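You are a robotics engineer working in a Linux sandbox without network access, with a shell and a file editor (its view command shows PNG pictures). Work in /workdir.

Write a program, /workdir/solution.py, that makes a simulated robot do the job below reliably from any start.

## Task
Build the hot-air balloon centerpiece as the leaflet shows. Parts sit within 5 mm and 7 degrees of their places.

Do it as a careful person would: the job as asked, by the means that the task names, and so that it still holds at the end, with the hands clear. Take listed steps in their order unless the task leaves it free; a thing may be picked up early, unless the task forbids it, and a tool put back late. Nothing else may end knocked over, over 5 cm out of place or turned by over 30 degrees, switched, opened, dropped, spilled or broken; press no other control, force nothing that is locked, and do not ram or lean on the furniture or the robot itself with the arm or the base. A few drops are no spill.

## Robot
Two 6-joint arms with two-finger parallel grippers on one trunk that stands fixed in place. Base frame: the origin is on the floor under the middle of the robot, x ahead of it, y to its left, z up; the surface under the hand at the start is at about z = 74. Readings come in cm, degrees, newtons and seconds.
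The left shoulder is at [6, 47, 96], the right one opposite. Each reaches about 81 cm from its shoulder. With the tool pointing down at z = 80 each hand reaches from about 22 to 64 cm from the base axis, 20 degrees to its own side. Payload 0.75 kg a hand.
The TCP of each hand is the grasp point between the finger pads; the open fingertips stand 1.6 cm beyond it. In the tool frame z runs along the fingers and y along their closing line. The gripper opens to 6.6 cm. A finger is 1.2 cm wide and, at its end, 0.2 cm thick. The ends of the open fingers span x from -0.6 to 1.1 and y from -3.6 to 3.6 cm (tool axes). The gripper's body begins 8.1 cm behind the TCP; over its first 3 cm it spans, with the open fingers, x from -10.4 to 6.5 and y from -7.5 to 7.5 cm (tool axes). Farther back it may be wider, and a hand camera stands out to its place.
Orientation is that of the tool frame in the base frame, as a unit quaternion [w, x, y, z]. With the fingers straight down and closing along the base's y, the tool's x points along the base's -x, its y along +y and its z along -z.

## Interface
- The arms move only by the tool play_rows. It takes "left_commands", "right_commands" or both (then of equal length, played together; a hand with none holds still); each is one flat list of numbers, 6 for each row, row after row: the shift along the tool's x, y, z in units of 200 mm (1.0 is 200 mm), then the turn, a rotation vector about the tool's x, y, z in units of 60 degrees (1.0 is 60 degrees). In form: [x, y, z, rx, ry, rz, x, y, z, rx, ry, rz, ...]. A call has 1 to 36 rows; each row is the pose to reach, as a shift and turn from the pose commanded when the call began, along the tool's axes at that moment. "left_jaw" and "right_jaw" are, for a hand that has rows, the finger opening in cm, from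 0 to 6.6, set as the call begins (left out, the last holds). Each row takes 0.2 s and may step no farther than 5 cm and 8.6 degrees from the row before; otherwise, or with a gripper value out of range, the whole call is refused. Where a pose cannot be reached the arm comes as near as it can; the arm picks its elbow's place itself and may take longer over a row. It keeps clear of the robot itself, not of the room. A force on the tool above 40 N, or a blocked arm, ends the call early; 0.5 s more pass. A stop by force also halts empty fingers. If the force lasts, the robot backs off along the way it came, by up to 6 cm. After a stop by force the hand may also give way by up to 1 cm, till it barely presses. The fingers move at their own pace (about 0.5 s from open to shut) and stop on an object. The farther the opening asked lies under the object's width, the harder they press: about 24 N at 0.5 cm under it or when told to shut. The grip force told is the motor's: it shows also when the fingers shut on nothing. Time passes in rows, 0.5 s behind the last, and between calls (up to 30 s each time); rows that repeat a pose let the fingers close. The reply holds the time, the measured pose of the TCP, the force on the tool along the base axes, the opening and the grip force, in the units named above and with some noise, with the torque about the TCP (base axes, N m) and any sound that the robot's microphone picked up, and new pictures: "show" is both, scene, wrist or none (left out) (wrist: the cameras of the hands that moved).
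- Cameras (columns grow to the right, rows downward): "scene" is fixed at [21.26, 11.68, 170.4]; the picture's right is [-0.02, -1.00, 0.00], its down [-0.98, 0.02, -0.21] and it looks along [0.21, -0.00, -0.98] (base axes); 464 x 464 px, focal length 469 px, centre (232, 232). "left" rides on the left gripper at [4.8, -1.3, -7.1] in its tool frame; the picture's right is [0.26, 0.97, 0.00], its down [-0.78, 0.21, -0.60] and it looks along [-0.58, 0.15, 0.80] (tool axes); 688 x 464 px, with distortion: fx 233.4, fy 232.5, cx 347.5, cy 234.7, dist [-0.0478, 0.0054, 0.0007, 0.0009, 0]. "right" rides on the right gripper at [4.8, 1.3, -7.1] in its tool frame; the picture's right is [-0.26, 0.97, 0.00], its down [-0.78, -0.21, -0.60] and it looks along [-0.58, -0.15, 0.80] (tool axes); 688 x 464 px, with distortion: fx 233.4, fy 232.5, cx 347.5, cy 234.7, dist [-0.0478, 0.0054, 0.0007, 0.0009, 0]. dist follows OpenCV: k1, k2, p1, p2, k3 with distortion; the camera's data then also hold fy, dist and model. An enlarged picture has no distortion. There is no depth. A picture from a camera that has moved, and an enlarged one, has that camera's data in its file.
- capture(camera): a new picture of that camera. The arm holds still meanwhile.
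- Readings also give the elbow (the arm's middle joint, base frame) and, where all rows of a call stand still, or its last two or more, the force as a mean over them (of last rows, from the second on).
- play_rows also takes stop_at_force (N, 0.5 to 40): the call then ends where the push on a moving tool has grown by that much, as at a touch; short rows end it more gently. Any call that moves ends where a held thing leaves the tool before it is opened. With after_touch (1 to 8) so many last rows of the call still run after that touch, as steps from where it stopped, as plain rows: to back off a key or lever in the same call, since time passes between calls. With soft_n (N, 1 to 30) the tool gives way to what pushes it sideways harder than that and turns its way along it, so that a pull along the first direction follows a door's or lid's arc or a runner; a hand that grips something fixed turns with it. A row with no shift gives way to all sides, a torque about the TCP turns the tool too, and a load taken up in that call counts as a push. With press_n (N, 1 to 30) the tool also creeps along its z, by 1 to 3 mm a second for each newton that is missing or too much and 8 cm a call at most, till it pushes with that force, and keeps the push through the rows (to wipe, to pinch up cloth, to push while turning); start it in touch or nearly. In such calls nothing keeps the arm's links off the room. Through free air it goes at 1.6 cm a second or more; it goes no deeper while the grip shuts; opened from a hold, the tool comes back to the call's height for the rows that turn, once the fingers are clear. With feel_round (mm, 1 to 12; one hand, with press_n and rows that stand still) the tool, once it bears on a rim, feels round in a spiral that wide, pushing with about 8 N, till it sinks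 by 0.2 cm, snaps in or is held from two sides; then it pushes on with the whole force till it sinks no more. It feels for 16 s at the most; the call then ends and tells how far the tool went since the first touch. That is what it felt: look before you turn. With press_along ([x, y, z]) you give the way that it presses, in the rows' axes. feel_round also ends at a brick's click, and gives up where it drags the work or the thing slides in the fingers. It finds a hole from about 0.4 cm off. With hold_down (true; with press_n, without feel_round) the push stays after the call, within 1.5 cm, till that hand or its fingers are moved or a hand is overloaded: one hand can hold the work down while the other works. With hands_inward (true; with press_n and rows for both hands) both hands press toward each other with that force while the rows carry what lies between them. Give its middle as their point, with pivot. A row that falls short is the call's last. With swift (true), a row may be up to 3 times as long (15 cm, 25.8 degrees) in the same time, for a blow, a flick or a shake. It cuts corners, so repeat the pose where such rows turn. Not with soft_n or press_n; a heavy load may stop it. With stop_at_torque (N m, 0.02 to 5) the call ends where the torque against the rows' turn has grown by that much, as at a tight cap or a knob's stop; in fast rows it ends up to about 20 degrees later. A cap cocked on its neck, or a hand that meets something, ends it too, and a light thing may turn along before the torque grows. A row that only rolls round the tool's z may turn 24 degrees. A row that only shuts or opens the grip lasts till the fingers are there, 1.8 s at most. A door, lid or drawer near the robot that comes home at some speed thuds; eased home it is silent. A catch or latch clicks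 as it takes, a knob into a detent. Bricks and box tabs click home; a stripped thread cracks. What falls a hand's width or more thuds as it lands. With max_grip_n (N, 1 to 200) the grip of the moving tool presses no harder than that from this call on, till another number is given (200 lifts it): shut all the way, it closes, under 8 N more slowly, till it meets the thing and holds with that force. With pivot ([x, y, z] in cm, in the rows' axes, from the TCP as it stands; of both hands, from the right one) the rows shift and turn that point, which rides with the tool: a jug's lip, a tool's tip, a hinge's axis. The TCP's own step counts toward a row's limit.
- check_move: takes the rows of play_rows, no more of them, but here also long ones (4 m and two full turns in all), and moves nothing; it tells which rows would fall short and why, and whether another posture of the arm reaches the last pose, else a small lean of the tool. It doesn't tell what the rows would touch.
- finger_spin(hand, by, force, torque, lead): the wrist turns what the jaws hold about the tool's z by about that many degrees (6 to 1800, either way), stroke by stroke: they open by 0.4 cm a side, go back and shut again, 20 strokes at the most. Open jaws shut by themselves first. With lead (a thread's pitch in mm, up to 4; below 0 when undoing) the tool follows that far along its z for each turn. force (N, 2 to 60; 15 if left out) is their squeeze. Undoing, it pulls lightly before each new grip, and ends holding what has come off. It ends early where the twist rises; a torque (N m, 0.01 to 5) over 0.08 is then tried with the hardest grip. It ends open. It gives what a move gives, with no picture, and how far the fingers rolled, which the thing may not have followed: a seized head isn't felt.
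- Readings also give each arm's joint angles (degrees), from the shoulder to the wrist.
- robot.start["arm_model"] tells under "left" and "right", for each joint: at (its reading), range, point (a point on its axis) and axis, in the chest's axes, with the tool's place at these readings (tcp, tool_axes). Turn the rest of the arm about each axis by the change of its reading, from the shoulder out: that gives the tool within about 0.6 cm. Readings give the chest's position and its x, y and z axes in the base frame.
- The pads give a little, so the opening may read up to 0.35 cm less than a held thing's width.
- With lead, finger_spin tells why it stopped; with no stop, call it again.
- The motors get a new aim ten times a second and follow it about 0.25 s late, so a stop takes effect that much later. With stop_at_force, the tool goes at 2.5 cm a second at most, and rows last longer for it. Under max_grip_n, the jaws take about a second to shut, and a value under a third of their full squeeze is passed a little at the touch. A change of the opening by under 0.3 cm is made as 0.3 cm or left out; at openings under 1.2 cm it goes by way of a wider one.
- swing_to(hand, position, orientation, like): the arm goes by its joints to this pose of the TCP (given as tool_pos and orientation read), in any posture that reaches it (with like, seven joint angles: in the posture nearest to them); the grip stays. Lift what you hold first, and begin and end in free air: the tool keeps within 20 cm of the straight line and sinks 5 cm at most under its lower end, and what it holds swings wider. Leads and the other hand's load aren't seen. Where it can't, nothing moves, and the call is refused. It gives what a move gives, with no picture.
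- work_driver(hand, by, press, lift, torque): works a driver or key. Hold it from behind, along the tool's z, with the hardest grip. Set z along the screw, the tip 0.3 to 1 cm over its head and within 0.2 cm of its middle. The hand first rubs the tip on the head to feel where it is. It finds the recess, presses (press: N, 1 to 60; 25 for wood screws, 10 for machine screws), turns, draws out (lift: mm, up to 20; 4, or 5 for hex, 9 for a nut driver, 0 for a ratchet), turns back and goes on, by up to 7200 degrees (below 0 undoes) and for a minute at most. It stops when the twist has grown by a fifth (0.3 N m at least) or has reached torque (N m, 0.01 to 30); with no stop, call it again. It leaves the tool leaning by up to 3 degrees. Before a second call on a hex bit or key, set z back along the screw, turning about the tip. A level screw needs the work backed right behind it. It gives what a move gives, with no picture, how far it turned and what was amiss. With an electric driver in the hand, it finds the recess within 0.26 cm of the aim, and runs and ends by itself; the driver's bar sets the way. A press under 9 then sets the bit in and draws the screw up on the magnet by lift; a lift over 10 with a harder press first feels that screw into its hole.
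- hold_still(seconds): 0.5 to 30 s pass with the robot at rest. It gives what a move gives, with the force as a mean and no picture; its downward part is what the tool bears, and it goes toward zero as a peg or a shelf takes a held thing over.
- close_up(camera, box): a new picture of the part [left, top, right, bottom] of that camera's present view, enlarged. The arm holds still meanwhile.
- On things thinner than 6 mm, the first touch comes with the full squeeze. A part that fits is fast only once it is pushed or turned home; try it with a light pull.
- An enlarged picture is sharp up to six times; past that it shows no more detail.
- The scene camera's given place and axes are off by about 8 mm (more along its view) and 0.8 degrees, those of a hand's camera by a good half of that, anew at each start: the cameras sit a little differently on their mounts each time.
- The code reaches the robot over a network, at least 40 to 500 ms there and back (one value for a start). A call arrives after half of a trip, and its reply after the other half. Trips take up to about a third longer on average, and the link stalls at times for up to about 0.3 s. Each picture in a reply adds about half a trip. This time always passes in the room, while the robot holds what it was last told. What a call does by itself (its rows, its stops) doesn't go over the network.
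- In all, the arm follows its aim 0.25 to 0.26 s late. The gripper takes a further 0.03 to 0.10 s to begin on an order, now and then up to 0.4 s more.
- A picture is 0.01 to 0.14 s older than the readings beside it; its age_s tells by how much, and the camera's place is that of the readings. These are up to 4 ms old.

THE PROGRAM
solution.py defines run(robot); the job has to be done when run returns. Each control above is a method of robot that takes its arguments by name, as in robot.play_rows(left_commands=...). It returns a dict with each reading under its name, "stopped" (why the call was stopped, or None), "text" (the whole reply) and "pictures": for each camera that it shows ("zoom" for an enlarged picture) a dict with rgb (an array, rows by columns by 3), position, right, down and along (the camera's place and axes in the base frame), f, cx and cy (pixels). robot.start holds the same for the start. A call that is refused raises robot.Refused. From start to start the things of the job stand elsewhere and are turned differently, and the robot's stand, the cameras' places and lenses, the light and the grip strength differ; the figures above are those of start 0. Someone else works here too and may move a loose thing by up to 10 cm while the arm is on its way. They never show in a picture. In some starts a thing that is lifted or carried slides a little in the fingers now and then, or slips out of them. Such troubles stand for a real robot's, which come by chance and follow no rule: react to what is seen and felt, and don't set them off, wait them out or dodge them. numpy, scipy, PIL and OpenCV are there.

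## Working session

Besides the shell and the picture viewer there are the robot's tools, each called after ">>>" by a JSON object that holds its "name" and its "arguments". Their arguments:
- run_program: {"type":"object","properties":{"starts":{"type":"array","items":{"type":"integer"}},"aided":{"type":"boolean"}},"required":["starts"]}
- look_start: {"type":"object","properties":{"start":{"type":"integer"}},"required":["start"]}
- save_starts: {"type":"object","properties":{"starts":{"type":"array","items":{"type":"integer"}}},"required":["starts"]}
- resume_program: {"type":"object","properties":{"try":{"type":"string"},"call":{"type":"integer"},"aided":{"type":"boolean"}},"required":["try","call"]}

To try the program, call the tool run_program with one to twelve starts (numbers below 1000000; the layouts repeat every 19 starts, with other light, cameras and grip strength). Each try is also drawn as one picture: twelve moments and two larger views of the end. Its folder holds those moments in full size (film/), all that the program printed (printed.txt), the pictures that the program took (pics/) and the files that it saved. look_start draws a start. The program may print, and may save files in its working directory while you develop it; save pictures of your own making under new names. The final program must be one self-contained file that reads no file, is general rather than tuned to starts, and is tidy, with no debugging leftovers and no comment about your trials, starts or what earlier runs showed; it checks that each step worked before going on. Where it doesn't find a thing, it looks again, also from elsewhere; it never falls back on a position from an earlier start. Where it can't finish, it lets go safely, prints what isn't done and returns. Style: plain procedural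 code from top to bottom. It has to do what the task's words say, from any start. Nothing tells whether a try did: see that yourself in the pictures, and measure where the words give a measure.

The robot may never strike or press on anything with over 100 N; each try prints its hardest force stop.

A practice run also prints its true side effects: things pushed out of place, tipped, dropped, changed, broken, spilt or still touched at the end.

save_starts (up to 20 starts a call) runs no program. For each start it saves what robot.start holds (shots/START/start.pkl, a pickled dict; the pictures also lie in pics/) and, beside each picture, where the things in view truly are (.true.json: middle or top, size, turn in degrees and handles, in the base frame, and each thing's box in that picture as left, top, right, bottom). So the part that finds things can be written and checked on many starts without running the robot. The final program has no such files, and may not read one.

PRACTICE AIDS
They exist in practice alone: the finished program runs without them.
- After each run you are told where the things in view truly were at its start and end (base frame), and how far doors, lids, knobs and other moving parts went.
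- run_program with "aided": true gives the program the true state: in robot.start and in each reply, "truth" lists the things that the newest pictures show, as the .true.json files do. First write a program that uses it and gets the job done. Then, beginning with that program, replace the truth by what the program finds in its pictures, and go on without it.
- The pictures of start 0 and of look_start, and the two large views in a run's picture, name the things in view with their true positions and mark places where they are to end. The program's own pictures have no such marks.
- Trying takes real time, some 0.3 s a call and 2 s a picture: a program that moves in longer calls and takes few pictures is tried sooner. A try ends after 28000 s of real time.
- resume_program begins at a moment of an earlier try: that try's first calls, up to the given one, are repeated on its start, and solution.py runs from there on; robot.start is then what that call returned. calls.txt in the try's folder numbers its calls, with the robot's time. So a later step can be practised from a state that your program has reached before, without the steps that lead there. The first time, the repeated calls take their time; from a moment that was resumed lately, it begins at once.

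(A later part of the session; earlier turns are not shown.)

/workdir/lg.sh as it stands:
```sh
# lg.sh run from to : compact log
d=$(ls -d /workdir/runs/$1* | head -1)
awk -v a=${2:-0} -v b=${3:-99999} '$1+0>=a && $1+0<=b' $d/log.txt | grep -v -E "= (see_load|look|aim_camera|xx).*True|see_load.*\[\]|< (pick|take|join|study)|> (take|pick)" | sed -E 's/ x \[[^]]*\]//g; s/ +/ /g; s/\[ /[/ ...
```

```bash
cd /workdir; sh lg.sh 030_start45 183 402 260 | grep -v -E "settle|^[0-9]+ < enter|fit \[[0-9]+\] (basket|cup|collar)" | head -100
```

```text
183 fit [79, 80, 81] board 0.80 1.00 err [0.13 0.3 -0.02] yaw -0.4 tilt 89.9/90
183 fit [79, 80, 81] board 0.80 1.00 err [0.13 0.3 -0.02] yaw 179.6 tilt 89.9/90
183 fit [79, 80, 81] board 0.80 1.00 err [0.12 0.31 -0.02] yaw 179.6 tilt 89.9/90
183 fit [79, 80, 81] board 0.80 1.00 err [0.12 0.31 -0.02] yaw -0.4 tilt 89.9/90
183 fit [79, 80, 81] board 0.20 1.00 err [0.07 0.92 -0.05] yaw 42.8 tilt 88.4/90
183 fit [79, 80, 81] board 0.58 1.00 err [0.24 1. -0.01] yaw -89.9 tilt 89.7/90
183 fit [79, 80, 81] board 0.23 1.00 err [0.04 0.83 0.02] yaw 46.3 tilt 89.7/90
183 fit [79, 80, 81] board 0.21 1.00 err [0.07 0.92 -0.04] yaw -136.6 tilt 88.1/90
183 fit [79, 80, 81] board 0.44 1.00 err [0.24 1.04 0.23] yaw 84.2 tilt 89.8/90
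183 fit [79, 80, 81] board 0.22 1.00 err [0.04 0.83 0.02] yaw -133.7 tilt 89.7/90
183 fit [79, 80, 81] board 0.57 1.00 err [0.24 1.01 0.01] yaw -90.0 tilt 89.8/90
183 fit [79, 80, 81] board 0.58 1.00 err [0.24 1. -0.01] yaw 90.1 tilt 89.7/90
183 < hunt -> True [35.2s]
183 < recover -> None [35.3s]
183 < locate -> None [35.3s]
184 = travel left [-11.06 -11.07 98.49 0.37 93.33 1.49] -> True at [34.82 52.74 108.29] F [-2.0, -0.7, -1.1] gap 6.57 
185 = plan_carry board ('left', '<[0. 1.36 6.36] y-90 t118>', 4.9, '<[32.81 1.86 78.17] y125 t90>', '<[31.6 0.76 74.5] y-28 t0>') [0.4s]
186 = travel left [40.15 48.19 62.86 28. 78.38 67.83] -> True at [39.36 6.58 82.67] F [-4.9, 3.0, -1.1] gap 6.57 
187 fit [83] board 0.82 1.00 err [0.08 0.28 0.02] yaw 179.7 tilt 89.8/90
193 fit [84] board 0.74 1.00 err [0.05 0.31 -0.] yaw 179.7 tilt 89.9/90
193 fit [84] board 0.74 1.00 err [0.05 0.31 -0.] yaw 179.7 tilt 89.9/90
193 fit [84] board 0.74 1.00 err [0.05 0.31 -0.] yaw 179.7 tilt 89.9/90
193 fit [84] board 0.74 1.00 err [0.05 0.31 -0.] yaw 179.7 tilt 89.9/90
193 = approach left board [<[0. 1.36 6.36] y-90 t118> 4.90 6.60] -> True 
194 along <[38.08 5.47 79.14] y38 t152> miss [-0.01 0.09 0.12 0.13 0.01 0.01] at [38.07 5.56 79.25] F [-5.0, 5.0, 1.5] gap 6.57 
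195 = set_jaw left 0 20 -> None at [38.03 5.6 79.28] F [-4.8, 3.2, 0.7] gap 4.9 
196 along <[38.03 5.6 83.28] y36 t152> miss [0.03 0.12 -0.27 0.39 -0.13 -0.13] at [38.06 5.72 83.01] F [0.6, -0.6, -1.0] gap 4.9 
196 > insert left basket <[0. -6.5 0.5] y-0 t0> 1.10
198 = travel left [47.14 32.9 99.74 70.36 45.46 -127.8] -> True at [30.17 1.15 84.43] F [0.6, -0.7, -0.5] gap 4.9 
199 = travel right [60.66 15.03 124.17 2. 11.08 -5.42] -> True at [27.22 -9.09 83.74] F [-0.1, 0.7, -0.2] gap 6.6 
199 > enter left basket <[0. -6.5 1.6] y-0 t0> [-0.64 -0.77 0.] right [0. 0. 0.]
201 fit [85, 86] board 0.80 0.99 err [0.03 0.34 -0.01] yaw -178.8 tilt 18.6/19 | basket 0.77 0.51 err [0.04 0.28 -0.1] yaw 0.1 tilt 0.1/0
205 fit [87, 88] board 0.82 0.99 err [-0.01 0.28 -0.01] yaw -178.8 tilt 18.3/18 | basket 0.71 0.47 err [0.01 0.23 -0.07] yaw 0.3 tilt 0.3/0
210 along <[32.05 2.1 81.16] y-114 t118> miss [-0.17 -0.51 0.8 -1.1 -0.28 -0.29] at [31.88 1.59 81.96] F [-0.7, -0.9, 4.0] gap 4.9 
212 fit [89, 90] board 0.48 0.99 err [-0.21 -0.12 -0.08] yaw -179.3 tilt 1.3/13 | basket 0.70 0.44 err [0.01 0.28 0.] yaw 0.2 tilt 0.2/0
212 fit [89, 90] board 0.66 1.00 err [-0.07 0.17 -0.02] yaw -179.9 tilt 17.3/13 | basket 0.69 0.44 err [0.01 0.27 -0.] yaw 0.2 tilt 0.2/0
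213 along <[31.98 1.6 84.37] y-113 t117> miss [0.01 -0.06 -0.09 -0.18 -0.59 -0.3] at [31.99 1.54 84.27] F [1.9, -0.6, -0.7] gap 4.9 
213 > enter left basket <[0. -6.5 1.6] y-0 t0> [-0.64 -0.77 0.] right [-0.13 -0.3 0.]
215 fit [91, 92] board 0.81 1.00 err [0. 0.29 -0.01] yaw -178.9 tilt 13.3/13 | basket 0.64 0.64 err [0. 0.26 -0.08] yaw 0.4 tilt 0.3/0
219 fit [93, 94] board 0.80 0.99 err [0.03 0.24 -0.05] yaw -178.7 tilt 18.2/18 | basket 0.73 0.48 err [-0.01 0.22 -0.04] yaw 0.3 tilt 0.2/0
223 along <[31.91 2.1 80.89] y-115 t105> miss [-0.07 -0.48 1.49 -1.26 0.6 -0.2] at [31.83 1.63 82.37] F [-4.8, 4.0, 13.9] gap 4.9 
225 fit [95, 96] board 0.82 1.00 err [0.02 0.25 0.03] yaw -179.9 tilt 5.6/6 | basket 0.59 0.61 err [-0.03 0.19 -0.03] yaw 0.4 tilt 0.3/0
226 along <[31.91 1.65 84.19] y-115 t103> miss [-0.03 -0.04 -0.1 0.16 -0.18 -0.18] at [31.88 1.62 84.09] F [0.9, -1.2, -1.5] gap 4.9 
226 > enter left basket <[0. -6.5 1.6] y-0 t0> [-0.64 -0.77 0.] right [-0.1 -0.24 -0.14]
228 fit [97, 98] board 0.87 1.00 err [-0.05 0.19 0.05] yaw -180.0 tilt 5.6/6 | basket 0.68 0.55 err [-0.03 0.19 -0.01] yaw 0.3 tilt 0.4/0
231 fit [99, 100] board 0.73 0.99 err [-0.04 0.28 0.] yaw -178.0 tilt 18.8/19 | basket 0.75 0.51 err [0.01 0.2 -0.02] yaw 0.2 tilt 0.5/0
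238 along <[32.06 2.02 80.57] y-116 t98> miss [0.16 -0.77 3.02 -2.66 0.23 -0.29] at [32.21 1.26 83.59] F [-6.5, 6.8, 25.2] gap 4.9 
240 fit [101, 102] board 0.79 1.00 err [-0.06 0.27 0.06] yaw -179.9 tilt 4.7/5 | basket 0.23 0.60 err [-0.9 0.6 -0.] yaw 0.7 tilt 0.5/0
240 fit [101, 102] board 0.79 1.00 err [-0.06 0.27 0.06] yaw -179.9 tilt 4.9/5 | basket 0.70 0.55 err [-0.08 0.2 -0.] yaw 0.6 tilt 0.5/0
241 along <[32.29 1.25 83.99] y-115 t96> miss [0.02 -0.09 -0.08 0.22 -0.18 0.18] at [32.3 1.16 83.9] F [-0.2, 0.5, -1.5] gap 4.9 
242 = travel right [-11.76 -12.91 100.05 -1.37 92.11 -0.91] -> True at [35.03 -53.07 107.74] F [1.9, -0.2, 1.8] gap 6.6 
243 = travel left [39.3 49.9 85.83 87.1 71.96 -120.5] -> True at [33.32 -0.09 83.88] F [-2.1, 2.2, 0.3] gap 4.9 
244 = travel right [59.98 24.04 114.84 1.55 11.41 -4.85] -> True at [29.47 -5.56 81.13] F [0.6, 2.8, -0.3] gap 6.6 
244 > enter left basket <[0. -6.5 1.6] y-0 t0> [0.64 -0.77 0.] right [0. 0. 0.]
246 fit [103, 104] board 0.74 1.00 err [0.03 0.21 0.01] yaw 178.9 tilt 18.5/18 | basket 0.69 0.59 err [-0.02 0.23 0.01] yaw 0.6 tilt 0.6/0
250 fit [105, 106] board 0.74 1.00 err [-0.03 0.28 -0.03] yaw 178.0 tilt 19.3/18 | basket 0.75 0.57 err [-0.05 0.25 0.] yaw 0.6 tilt 0.4/0
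254 !! STOPPED stopped in row 3 (left hand): the force on the tool passed its limit at 40 N (the readings are from after the stop); the commanded pose is now the measured one
254 along <[32.98 1.72 80.52] y-117 t90> miss [1.03 -0.61 4.41 -3.53 0.28 0.3] at [34. 1.11 84.93] F [-0.2, 1.9, 4.5] gap 4.9 stopped in row 3 (left hand): the force on the tool passed its limit at 40 N (the readings are from after the stop); the commanded pos
256 fit [107, 108] board 0.68 1.00 err [-0.06 0.26 0.03] yaw -179.7 tilt 4.0/4 | basket 0.37 0.78 err [-0.66 0.77 -0.06] yaw 0.6 tilt 0.5/0
256 fit [107, 108] board 0.71 1.00 err [-0.06 0.26 0.03] yaw -179.7 tilt 4.2/4 | basket 0.83 0.78 err [-0.09 0.21 0.04] yaw 0.7 tilt 0.3/0
257 along <[34.08 1.1 83.81] y-115 t87> miss [0.19 -0.12 1.26 -1.37 -0.49 0.6] at [34.27 0.98 85.07] F [-2.9, 3.5, 6.4] gap 4.9 
257 > enter left basket <[0. -6.5 1.6] y-0 t0> [0.64 -0.77 0.] right [-0.2 0.01 -0.14]
259 fit [109, 110] board 0.80 1.00 err [-0.05 0.24 0.01] yaw 179.8 tilt 5.7/6 | basket 0.83 0.82 err [-0.1 0.17 0.05] yaw 0.7 tilt 0.3/0
264 fit [111, 112] board 0.72 1.00 err [-0.03 0.27 0.04] yaw 179.0 tilt 18.4/18 | basket 0.76 0.60 err [-0.06 0.26 0.01] yaw 0.6 tilt 0.4/0
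267 along <[33.53 0.92 80.43] y-117 t91> miss [0.97 -0.75 4.34 -4.3 -0.64 0.27] at [34.51 0.18 84.78] F [-6.6, 8.1, 32.4] gap 4.9 
269 fit [113, 114] board 0.67 1.00 err [0. 0.25 0.06] yaw -179.7 tilt 3.8/4 | basket 0.32 0.71 err [-0.76 0.65 -0.03] yaw 0.8 tilt 0.5/0
269 fit [113, 114] board 0.68 1.00 err [0.01 0.24 0.05] yaw -179.9 tilt 4.0/4 | basket 0.82 0.72 err [-0.11 0.11 0.07] yaw 0.7 tilt 0.5/0
270 along <[34.6 0.16 83.88] y-114 t88> miss [0.12 -0.13 1.09 -1.31 0.23 -0.42] at [34.72 0.03 84.98] F [-2.0, 2.8, 10.0] gap 4.9 
270 > enter left basket <[0. -6.5 1.6] y-0 t0> [0.64 -0.77 0.] right [-0.3 0.08 -0.28]
272 fit [115, 116] board 0.71 1.00 err [0.01 0.23 -0.01] yaw -179.0 tilt 5.1/5 | basket 0.80 0.73 err [-0.18 0.08 0.05] yaw 0.3 tilt 0.5/0
275 fit [117, 118] board 0.65 1.00 err [0.08 0.34 0.03] yaw 178.9 tilt 19.1/18 | basket 0.85 0.60 err [-0.04 0.22 0.02] yaw 0.2 tilt 0.2/0
278 !! STOPPED stopped in row 4 (left hand): the force on the tool passed its limit at 40 N (the readings are from after the stop); the commanded pose is now the measured one
278 along <[34.39 0.11 80.29] y-118 t89> miss [0.93 -0.79 4.44 -1.03 1.25 -0.48] at [35.32 -0.67 84.72] F [-0.6, 2.2, 3.5] gap 4.9 stopped in row 4 (left hand): the force on the tool passed its limit at 40 N (the readings are from after the stop); the commande
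280 fit [119, 120] board 0.68 1.00 err [0.01 0.27 -0.01] yaw -179.0 tilt 2.7/3 | basket 0.31 0.66 err [-0.74 0.66 -0.06] yaw 0.7 tilt 0.3/0
280 fit [119, 120] board 0.69 1.00 err [0.01 0.26 -0.01] yaw -179.2 tilt 3.1/3 | basket 0.75 0.72 err [-0.17 0.14 0.03] yaw 0.2 tilt 0.5/0
281 along <[35.38 -0.71 83.87] y-119 t88> miss [0.07 -0.08 0.98 -0.94 0.07 -0.42] at [35.45 -0.78 84.85] F [-2.1, 3.3, 6.3] gap 4.9 
282 = travel right [-11.76 -12.91 100.05 -1.37 92.11 -0.91] -> True at [35.25 -53.29 107.53] F [2.4, -0.9, 2.4] gap 6.6 
283 = travel left [40.88 50.57 84.47 89.37 70.08 -142.9] -> True at [33.24 -1.71 84.09] F [-0.1, -0.4, -0.8] gap 4.9 
284 = travel right [50.15 23.75 115.16 37.5 16.99 -58.69] -> True at [32.94 -8.63 81.35] F [2.3, -0.2, -0.9] gap 6.6 
284 > enter left basket <[0. -6.5 1.6] y-0 t0> [-0.64 -0.77 0.] right [0. 0. 0.]
286 fit [121, 122] board 0.75 1.00 err [-0.01 0.31 0.06] yaw -178.5 tilt 17.8/18 | basket 0.76 0.59 err [-0.17 0.15 0.05] yaw 0.8 tilt 0.3/0
289 fit [123, 124] board 0.71 1.00 err [0.03 0.25 -0.01] yaw -178.6 tilt 17.9/18 | basket 0.86 0.52 err [-0.05 0.26 0.01] yaw 0.4 tilt 0.3/0
298 !! STOPPED stopped in row 36 (left hand): the force on the tool passed its limit at 40 N (the readings are from after the stop); the commanded pose is now the measured one
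298 along <[34.94 -0.92 80.57] y-118 t91> miss [0.56 -0.52 3.87 -2.13 -2.81 -0.02] at [35.5 -1.44 84.45] F [-0.7, 2.0, 3.7] gap 4.9 stopped in row 36 (left hand): the force on the tool passed its limit at 40 N (the readings are from after the stop); the comman
300 fit [125, 126] board 0.79 1.00 err [-0.01 0.22 0.05] yaw 180.0 tilt 3.8/4 | basket 0.20 0.58 err [-0.63 0.7 -0.09] yaw 1.2 tilt 0.4/0
300 fit [125, 126] board 0.79 1.00 err [0. 0.22 0.04] yaw 179.9 tilt 3.7/4 | basket 0.73 0.64 err [-0.1 0.27 0.04] yaw 0.8 tilt 0.9/0
301 along <[35.59 -1.45 83.88] y-114 t91> miss [0.08 -0.09 0.67 -0.85 0.35 -0.04] at [35.67 -1.54 84.55] F [-4.1, 5.0, 10.2] gap 4.9 
301 > enter left basket <[0. -6.5 1.6] y-0 t0> [-0.64 -0.77 0.] right [-0.24 -0.06 0.]
303 fit [127, 128] board 0.77 1.00 err [-0.06 0.31 -0.01] yaw -179.9 tilt 4.0/4 | basket 0.73 0.59 err [-0.13 0.26 0.06] yaw 0.6 tilt 0.9/0
306 fit [129, 130] board 0.73 1.00 err [0. 0.27 0.05] yaw -178.0 tilt 19.2/19 | basket 0.77 0.44 err [-0.05 0.27 0.01] yaw 0.5 tilt 0.6/0
315 !! STOPPED stopped in row 36 (left hand): the force on the tool passed its limit at 40 N (the readings are from after the stop); the commanded pose is now the measured one
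315 along <[35.25 -1.63 80.55] y-119 t91> miss [0.56 -0.49 3.62 -1.12 -4.49 0.6] at [35.8 -2.11 84.16] F [0.5, 0.4, 2.3] gap 4.9 stopped in row 36 (left hand): the force on the tool passed its limit at 40 N (the readings are from after the stop); the commanded
317 fit [131, 132] board 0.68 1.00 err [-0.01 0.24 0.02] yaw -179.6 tilt 4.8/5 | basket 0.67 0.61 err [-0.05 0.32 0.06] yaw 0.6 tilt 0.7/0
318 along <[35.9 -2.12 83.95] y-113 t92> miss [-0.12 0.02 0.21 -0.03 0.03 -0.32] at [35.78 -2.1 84.15] F [-6.6, 5.2, 11.4] gap 4.9 
318 > enter left basket <[0. -6.5 1.6] y-0 t0> [-0.64 -0.77 0.] right [-0.3 -0.1 0.]
320 fit [133, 134] board 0.68 1.00 err [-0.08 0.26 0.01] yaw -179.6 tilt 5.0/5 | basket 0.70 0.47 err [-0.06 0.35 0.05] yaw 0.6 tilt 0.8/0
325 fit [135, 136] board 0.73 1.00 err [0.04 0.34 -0.04] yaw -178.0 tilt 19.5/19 | basket 0.84 0.48 err [-0.04 0.27 0.02] yaw 0.6 tilt 0.5/0
329 fit [137, 138] board 0.72 1.00 err [0.04 0.27 -0.03] yaw -178.5 tilt 19.6/18 | basket 0.83 0.45 err [-0.03 0.26 0.01] yaw 0.7 tilt 0.3/0
338 !! STOPPED stopped in row 35 (left hand): the force on the tool passed its limit at 40 N (the readings are from after the stop); the commanded pose is now the measured one
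338 along <[35.48 -2.05 80.52] y-119 t90> miss [0.3 -0.45 3.57 0.04 -6.85 0.84] at [35.77 -2.5 84.1] F [1.1, -1.0, 3.3] gap 4.9 stopped in row 35 (left hand): the force on the tool passed its limit at 40 N (the readings are from after the stop); the commanded 
```

```bash
cd /workdir; ls; wc -l src/*; cat build.sh; cat src/10_base* src/20_arm* src/30_move*
```

```text
__pycache__
build.sh
cal1.py
cal2.py
cal3.py
devlib.py
dv.py
ed.py
hz.py
last.sh
lg.sh
lv.sh
mont.py
pics
plot.py
runs
shots
sm.py
sol.py
solution.py
src
start0
tmp
vis0.py
   93 src/10_base.py
   93 src/20_arm.py
   84 src/30_move.py
  175 src/35_room.py
   81 src/40_see.py
  249 src/42_edges.py
  200 src/50_parts.py
   56 src/60_cal.py
  223 src/70_find.py
  101 src/75_hunt.py
  278 src/80_handle.py
  147 src/85_insert.py
   68 src/90_main.py
 1848 total
cd /workdir; cat src/*.py > sol.py
from itertools import islice

import cv2
import numpy as np
from scipy.spatial.distance import cdist
from scipy.spatial.transform import Rotation

TABLE = 74.0
UP = np.array([0.0, 0.0, 1.0])
SIDES = ("left", "right")


# ---------------------------------------------------------------- poses

def rotation(vector):
    """The rotation matrix of a rotation vector in degrees."""
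    return cv2.Rodrigues(np.radians(np.array(vector, float)))[0]


def pose(place=(0, 0, 0), turn=(0, 0, 0)):
    T = np.eye(4)
    T[:3, :3] = rotation(turn)
    T[:3, 3] = place
    return T


def inv(T):
    return np.linalg.inv(T)


def apply(T, points):
    return np.asarray(points, float) @ T[:3, :3].T + T[:3, 3]


def nudged(T, step):
    """T shifted by step[:3] and turned about its own origin by step[3:], in base axes."""
    N = T.copy()
    N[:3, 3] += step[:3]
    if len(step) > 3:
        N[:3, :3] = rotation(step[3:6]) @ T[:3, :3]
    return N


def step_to(A, B):
    """The step for which nudged(A, step) is B."""
    R = B[:3, :3] @ A[:3, :3].T
    axis = np.array([R[2, 1] - R[1, 2], R[0, 2] - R[2, 0], R[1, 0] - R[0, 1]]) / 2
    sine, cosine = norm(axis), (np.trace(R) - 1) / 2
    if sine < 1e-6 and cosine < 0:
        turn = cv2.Rodrigues(R)[0].ravel()
    else:
        turn = axis * np.arctan2(sine, cosine) / max(sine, 1e-12)
    return np.r_[B[:3, 3] - A[:3, 3], np.degrees(turn)]


def norm(v):
    return np.linalg.norm(v, axis=-1)


def unit(v):
    return v / (norm(v)[..., None] + 1e-12)


def wrap(angle, period=360.0):
    return (angle + period / 2) % period - period / 2


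def yaw_of(T):
    return np.degrees(np.arctan2(T[1, 0] - T[0, 1], T[0, 0] + T[1, 1]))


def tilt_of(T):
    return np.degrees(np.arccos(np.clip(T[2, 2], -1, 1)))


def levelled(T):
    return pose(T[:3, 3], (0, 0, yaw_of(T)))


def turned(T, angle):
    return nudged(T, (0, 0, 0, 0, 0, angle))


def lifted(T, height):
    return nudged(T, height * UP)


def slopes(function, x, steps):
    """The value of a function at x and its Jacobian by forward differences."""
    value = function(x)
    columns = [(function(x + h * e) - value) / h for h, e in zip(steps, np.eye(len(x)))]
    return value, np.array(columns).T


# ---------------------------------------------------------------- arm geometry

JOINTS = [0, 1, 3, 4, 5, 6]
WRIST_TO_TOOL = np.array([[0.0, 0, 1], [0, 1, 0], [-1, 0, 0]])


def about(axis, angle):
    c, s = np.cos(angle), np.sin(angle)
    if axis == "x":
        return np.array([[1, 0, 0], [0, c, -s], [0, s, c]])
    if axis == "y":
        return np.array([[c, 0, s], [0, 1, 0], [-s, 0, c]])
    return np.array([[c, -s, 0], [s, c, 0], [0, 0, 1]])


def make_arm(start, side):
    model = start["arm_model"][side]
    shoulder, elbow, wrist = (np.array(model["point"][i]) for i in (1, 3, 5))
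    mirror = model["axis"][0][2]
    at = np.array(model["at"])[JOINTS]
    outward = about("z", np.radians(mirror * at[0]))[:, 0]
    upper = elbow - shoulder
    return {
        "side": side,
        "shoulder": shoulder + start["chest position"],
        "links": (norm(upper), norm(wrist - elbow), norm(np.array(model["tcp"]) - wrist)),
        "bend": np.arctan2(upper @ outward, upper[2]) - np.radians(at[1]),
        "signs": np.array([mirror, 1, 1, mirror, 1, mirror]),
        "limits": np.array(model["range"])[JOINTS],
        "errors": np.zeros(15),
        "sag": np.zeros(6),
        "band": np.array([0.27, 0.7, 0.4, 0.15, 0.15, 0.3]),
        "doubt": np.tile(np.diag([0.3, 0.02]), (6, 1, 1)),
        "load": None,
        "ahead": [],
    }


def forward(arm, q):
    """The pose of the TCP that the motors report at the joint angles q."""
    a = np.radians(q * arm["signs"])
    upper, fore, hand = arm["links"]
    R = about("z", a[0])
    place = arm["shoulder"] + R @ about("y", a[1] + arm["bend"])[:, 2] * upper
    R = R @ about("y", a[1] + a[2] - np.pi / 2)
    place = place + R[:, 0] * fore
    R = R @ about("x", a[3]) @ about("y", a[4]) @ about("x", a[5])
    T = np.eye(4)
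    T[:3, :3] = R @ WRIST_TO_TOOL
    T[:3, 3] = place + R[:, 0] * hand
    return T


def backward(arm, T):
    """The joint angles for a reported pose; out of reach, the arm is stretched toward it."""
    upper, fore, hand = arm["links"]
    wrist = T[:3, 3] - hand * T[:3, 2] - arm["shoulder"]
    span = np.clip(norm(wrist), 5.0, upper + fore - 0.07)
    slope = np.arctan2(norm(wrist[:2]), wrist[2])
    first = slope - np.arccos(min(1, (upper ** 2 + span ** 2 - fore ** 2) / (2 * upper * span)))
    second = slope + np.arccos(min(1, (fore ** 2 + span ** 2 - upper ** 2) / (2 * fore * span)))
    waist = np.arctan2(wrist[1], wrist[0])
    M = (about("z", waist) @ about("y", second - np.pi / 2)).T @ T[:3, :3] @ WRIST_TO_TOOL.T
    a = [waist, first - arm["bend"], second - first + arm["bend"], np.arctan2(M[1, 0], -M[2, 0]),
         np.arccos(np.clip(M[0, 0], -1, 1)), np.arctan2(M[0, 1], M[0, 2])]
    return np.degrees(a) * arm["signs"]


def true_tool(arm, q, errors=None):
    """Where the TCP truly is. The errors are six joint offsets, a base shift and the camera's mount."""
    errors = arm["errors"] if errors is None else errors
    return nudged(forward(arm, q + errors[:6]), errors[6:9])


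def camera_on_tool(arm, errors=None):
    errors = arm["errors"] if errors is None else errors
    return pose(errors[9:12], errors[12:15]) @ arm["camera"]


def tool(arm):
    return true_tool(arm, arm["q"])


def joints_for(arm, T):
    return backward(arm, nudged(T, -arm["errors"][6:9])) - arm["errors"][:6]


def ease(arm, q):
    """How many degrees a posture keeps from the joint limits and from a stretched elbow or wrist."""
    low, high = arm["limits"].T
    return min((q - low).min() - 2, (high - q).min() - 2, q[2] - 24, q[4] - 8, 130 - abs(q[3]))


# ---------------------------------------------------------------- moving against the joints' friction

def take_readings(arm, reply):
    """Refines the coarsely rounded joint angles with the finely read place of the TCP."""
    q = np.array(reply[arm["side"] + "_joint angles"])[JOINTS]
    place, J = slopes(lambda x: forward(arm, x)[:3, 3], q, [0.01] * 6)
    miss = reply[arm["side"] + "_tool_pos"] - place
    arm["q"] = q + J.T @ np.linalg.solve(J @ J.T + 0.02 * np.eye(3), miss)
    arm["gap"] = reply[arm["side"] + "_finger_gap"]


def note_reply(job, reply):
    job["reply"] = reply
    for arm in job["arms"].values():
        take_readings(arm, reply)


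def start_afresh(job, arm):
    """Commands the pose that the arm is in, after rows that it could not follow."""
    side = arm["side"]
    place, turn, angles = (job["reply"][side + key] for key in ("_tool_pos", "_orientation", "_joint angles"))
    arm["command"] = pose(place, Rotation.from_quat(np.roll(turn, -1)).as_rotvec(degrees=True))
    arm["doubt"][:, 0, 0] += 0.3
    if not job["reply"]["stopped"]:
        try:
            note_reply(job, job["robot"].swing_to(hand=side, position=place, orientation=turn, like=angles))
        except job["robot"].Refused:
            pass


def play(job, arm, aims, **options):
    """Plays joint aims as rows, in as many calls as it takes. Tells why it was stopped, if it was."""
    side, poses = arm["side"], []
    last = backward(arm, arm["command"])
    for aim in np.clip(aims, arm["limits"][:, 0] + (1, 1, 19, 1, 1, 1), arm["limits"][:, 1] - 1):
        step = step_to(forward(arm, last), forward(arm, aim))
        count = int(max(norm(step[:3]) / 3.6, norm(step[3:]) / 7.0)) + 1
        poses += [forward(arm, last + (aim - last) * (k + 1) / count) for k in range(count)]
        last = aim
    while poses:
        rows, origin = [], inv(arm["command"])
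        while poses and len(rows) < 36 and (not rows or norm(rows[-1][3:]) < 2.5):
            arm["command"] = poses.pop(0)
            rows.append(step_to(np.eye(4), origin @ arm["command"]) / [20, 20, 20, 60, 60, 60])
        options[side + "_commands"] = np.ravel(rows).tolist()
        reply = job["robot"].play_rows(**options)
        options.pop(side + "_jaw", None)
        note_reply(job, reply)
        if reply["stopped"] or "out of reach" in reply["text"]:
            start_afresh(job, arm)
            return reply["stopped"] or "out of reach"
    return None


def learn_friction(arm, aim, way, travel):
    """Updates each joint's sag and dead band from where it came to rest."""
    for j in range(6):
        P = arm["doubt"][j] + np.diag([2e-3, 2e-5]) * (1 + abs(travel[j]))
        miss = arm["q"][j] - (aim[j] + arm["sag"][j] - way[j] * arm["band"][j])
        if travel[j] * way[j] > 0.08 or miss * way[j] < 0:
            H = np.array([1.0, -way[j]])
            gain = P @ H / (H @ P @ H + 0.012 + 0.002 * abs(travel[j]))
            arm["sag"][j] += gain[0] * miss
            arm["band"][j] = np.clip(arm["band"][j] + gain[1] * miss, 0.05, 1.3)
            P = P - np.outer(gain, H @ P)
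        arm["doubt"][j] = P


def follow(job, arm, path, free=True, **options):
    """Goes through joint angles, leading each joint by its dead band, and ends slack inside it."""
    before = arm["q"]
    reached, way, aims = before, np.zeros(6), []
    for q in path:
        moving = np.abs(q - reached) > 0.02
        way = np.where(moving, np.sign(q - reached), way)
        reached = np.where(moving, q, reached)
        aims.append(q - arm["sag"] + way * arm["band"])
    aim = aims[-1]
    stopped = play(job, arm, aims + [aim, aim, path[-1] - arm["sag"]], **options)
    if free and not stopped:
        learn_friction(arm, aim, way, (arm["q"] - before) * (np.sign(path[-1] - before) == way))
    return stopped
```

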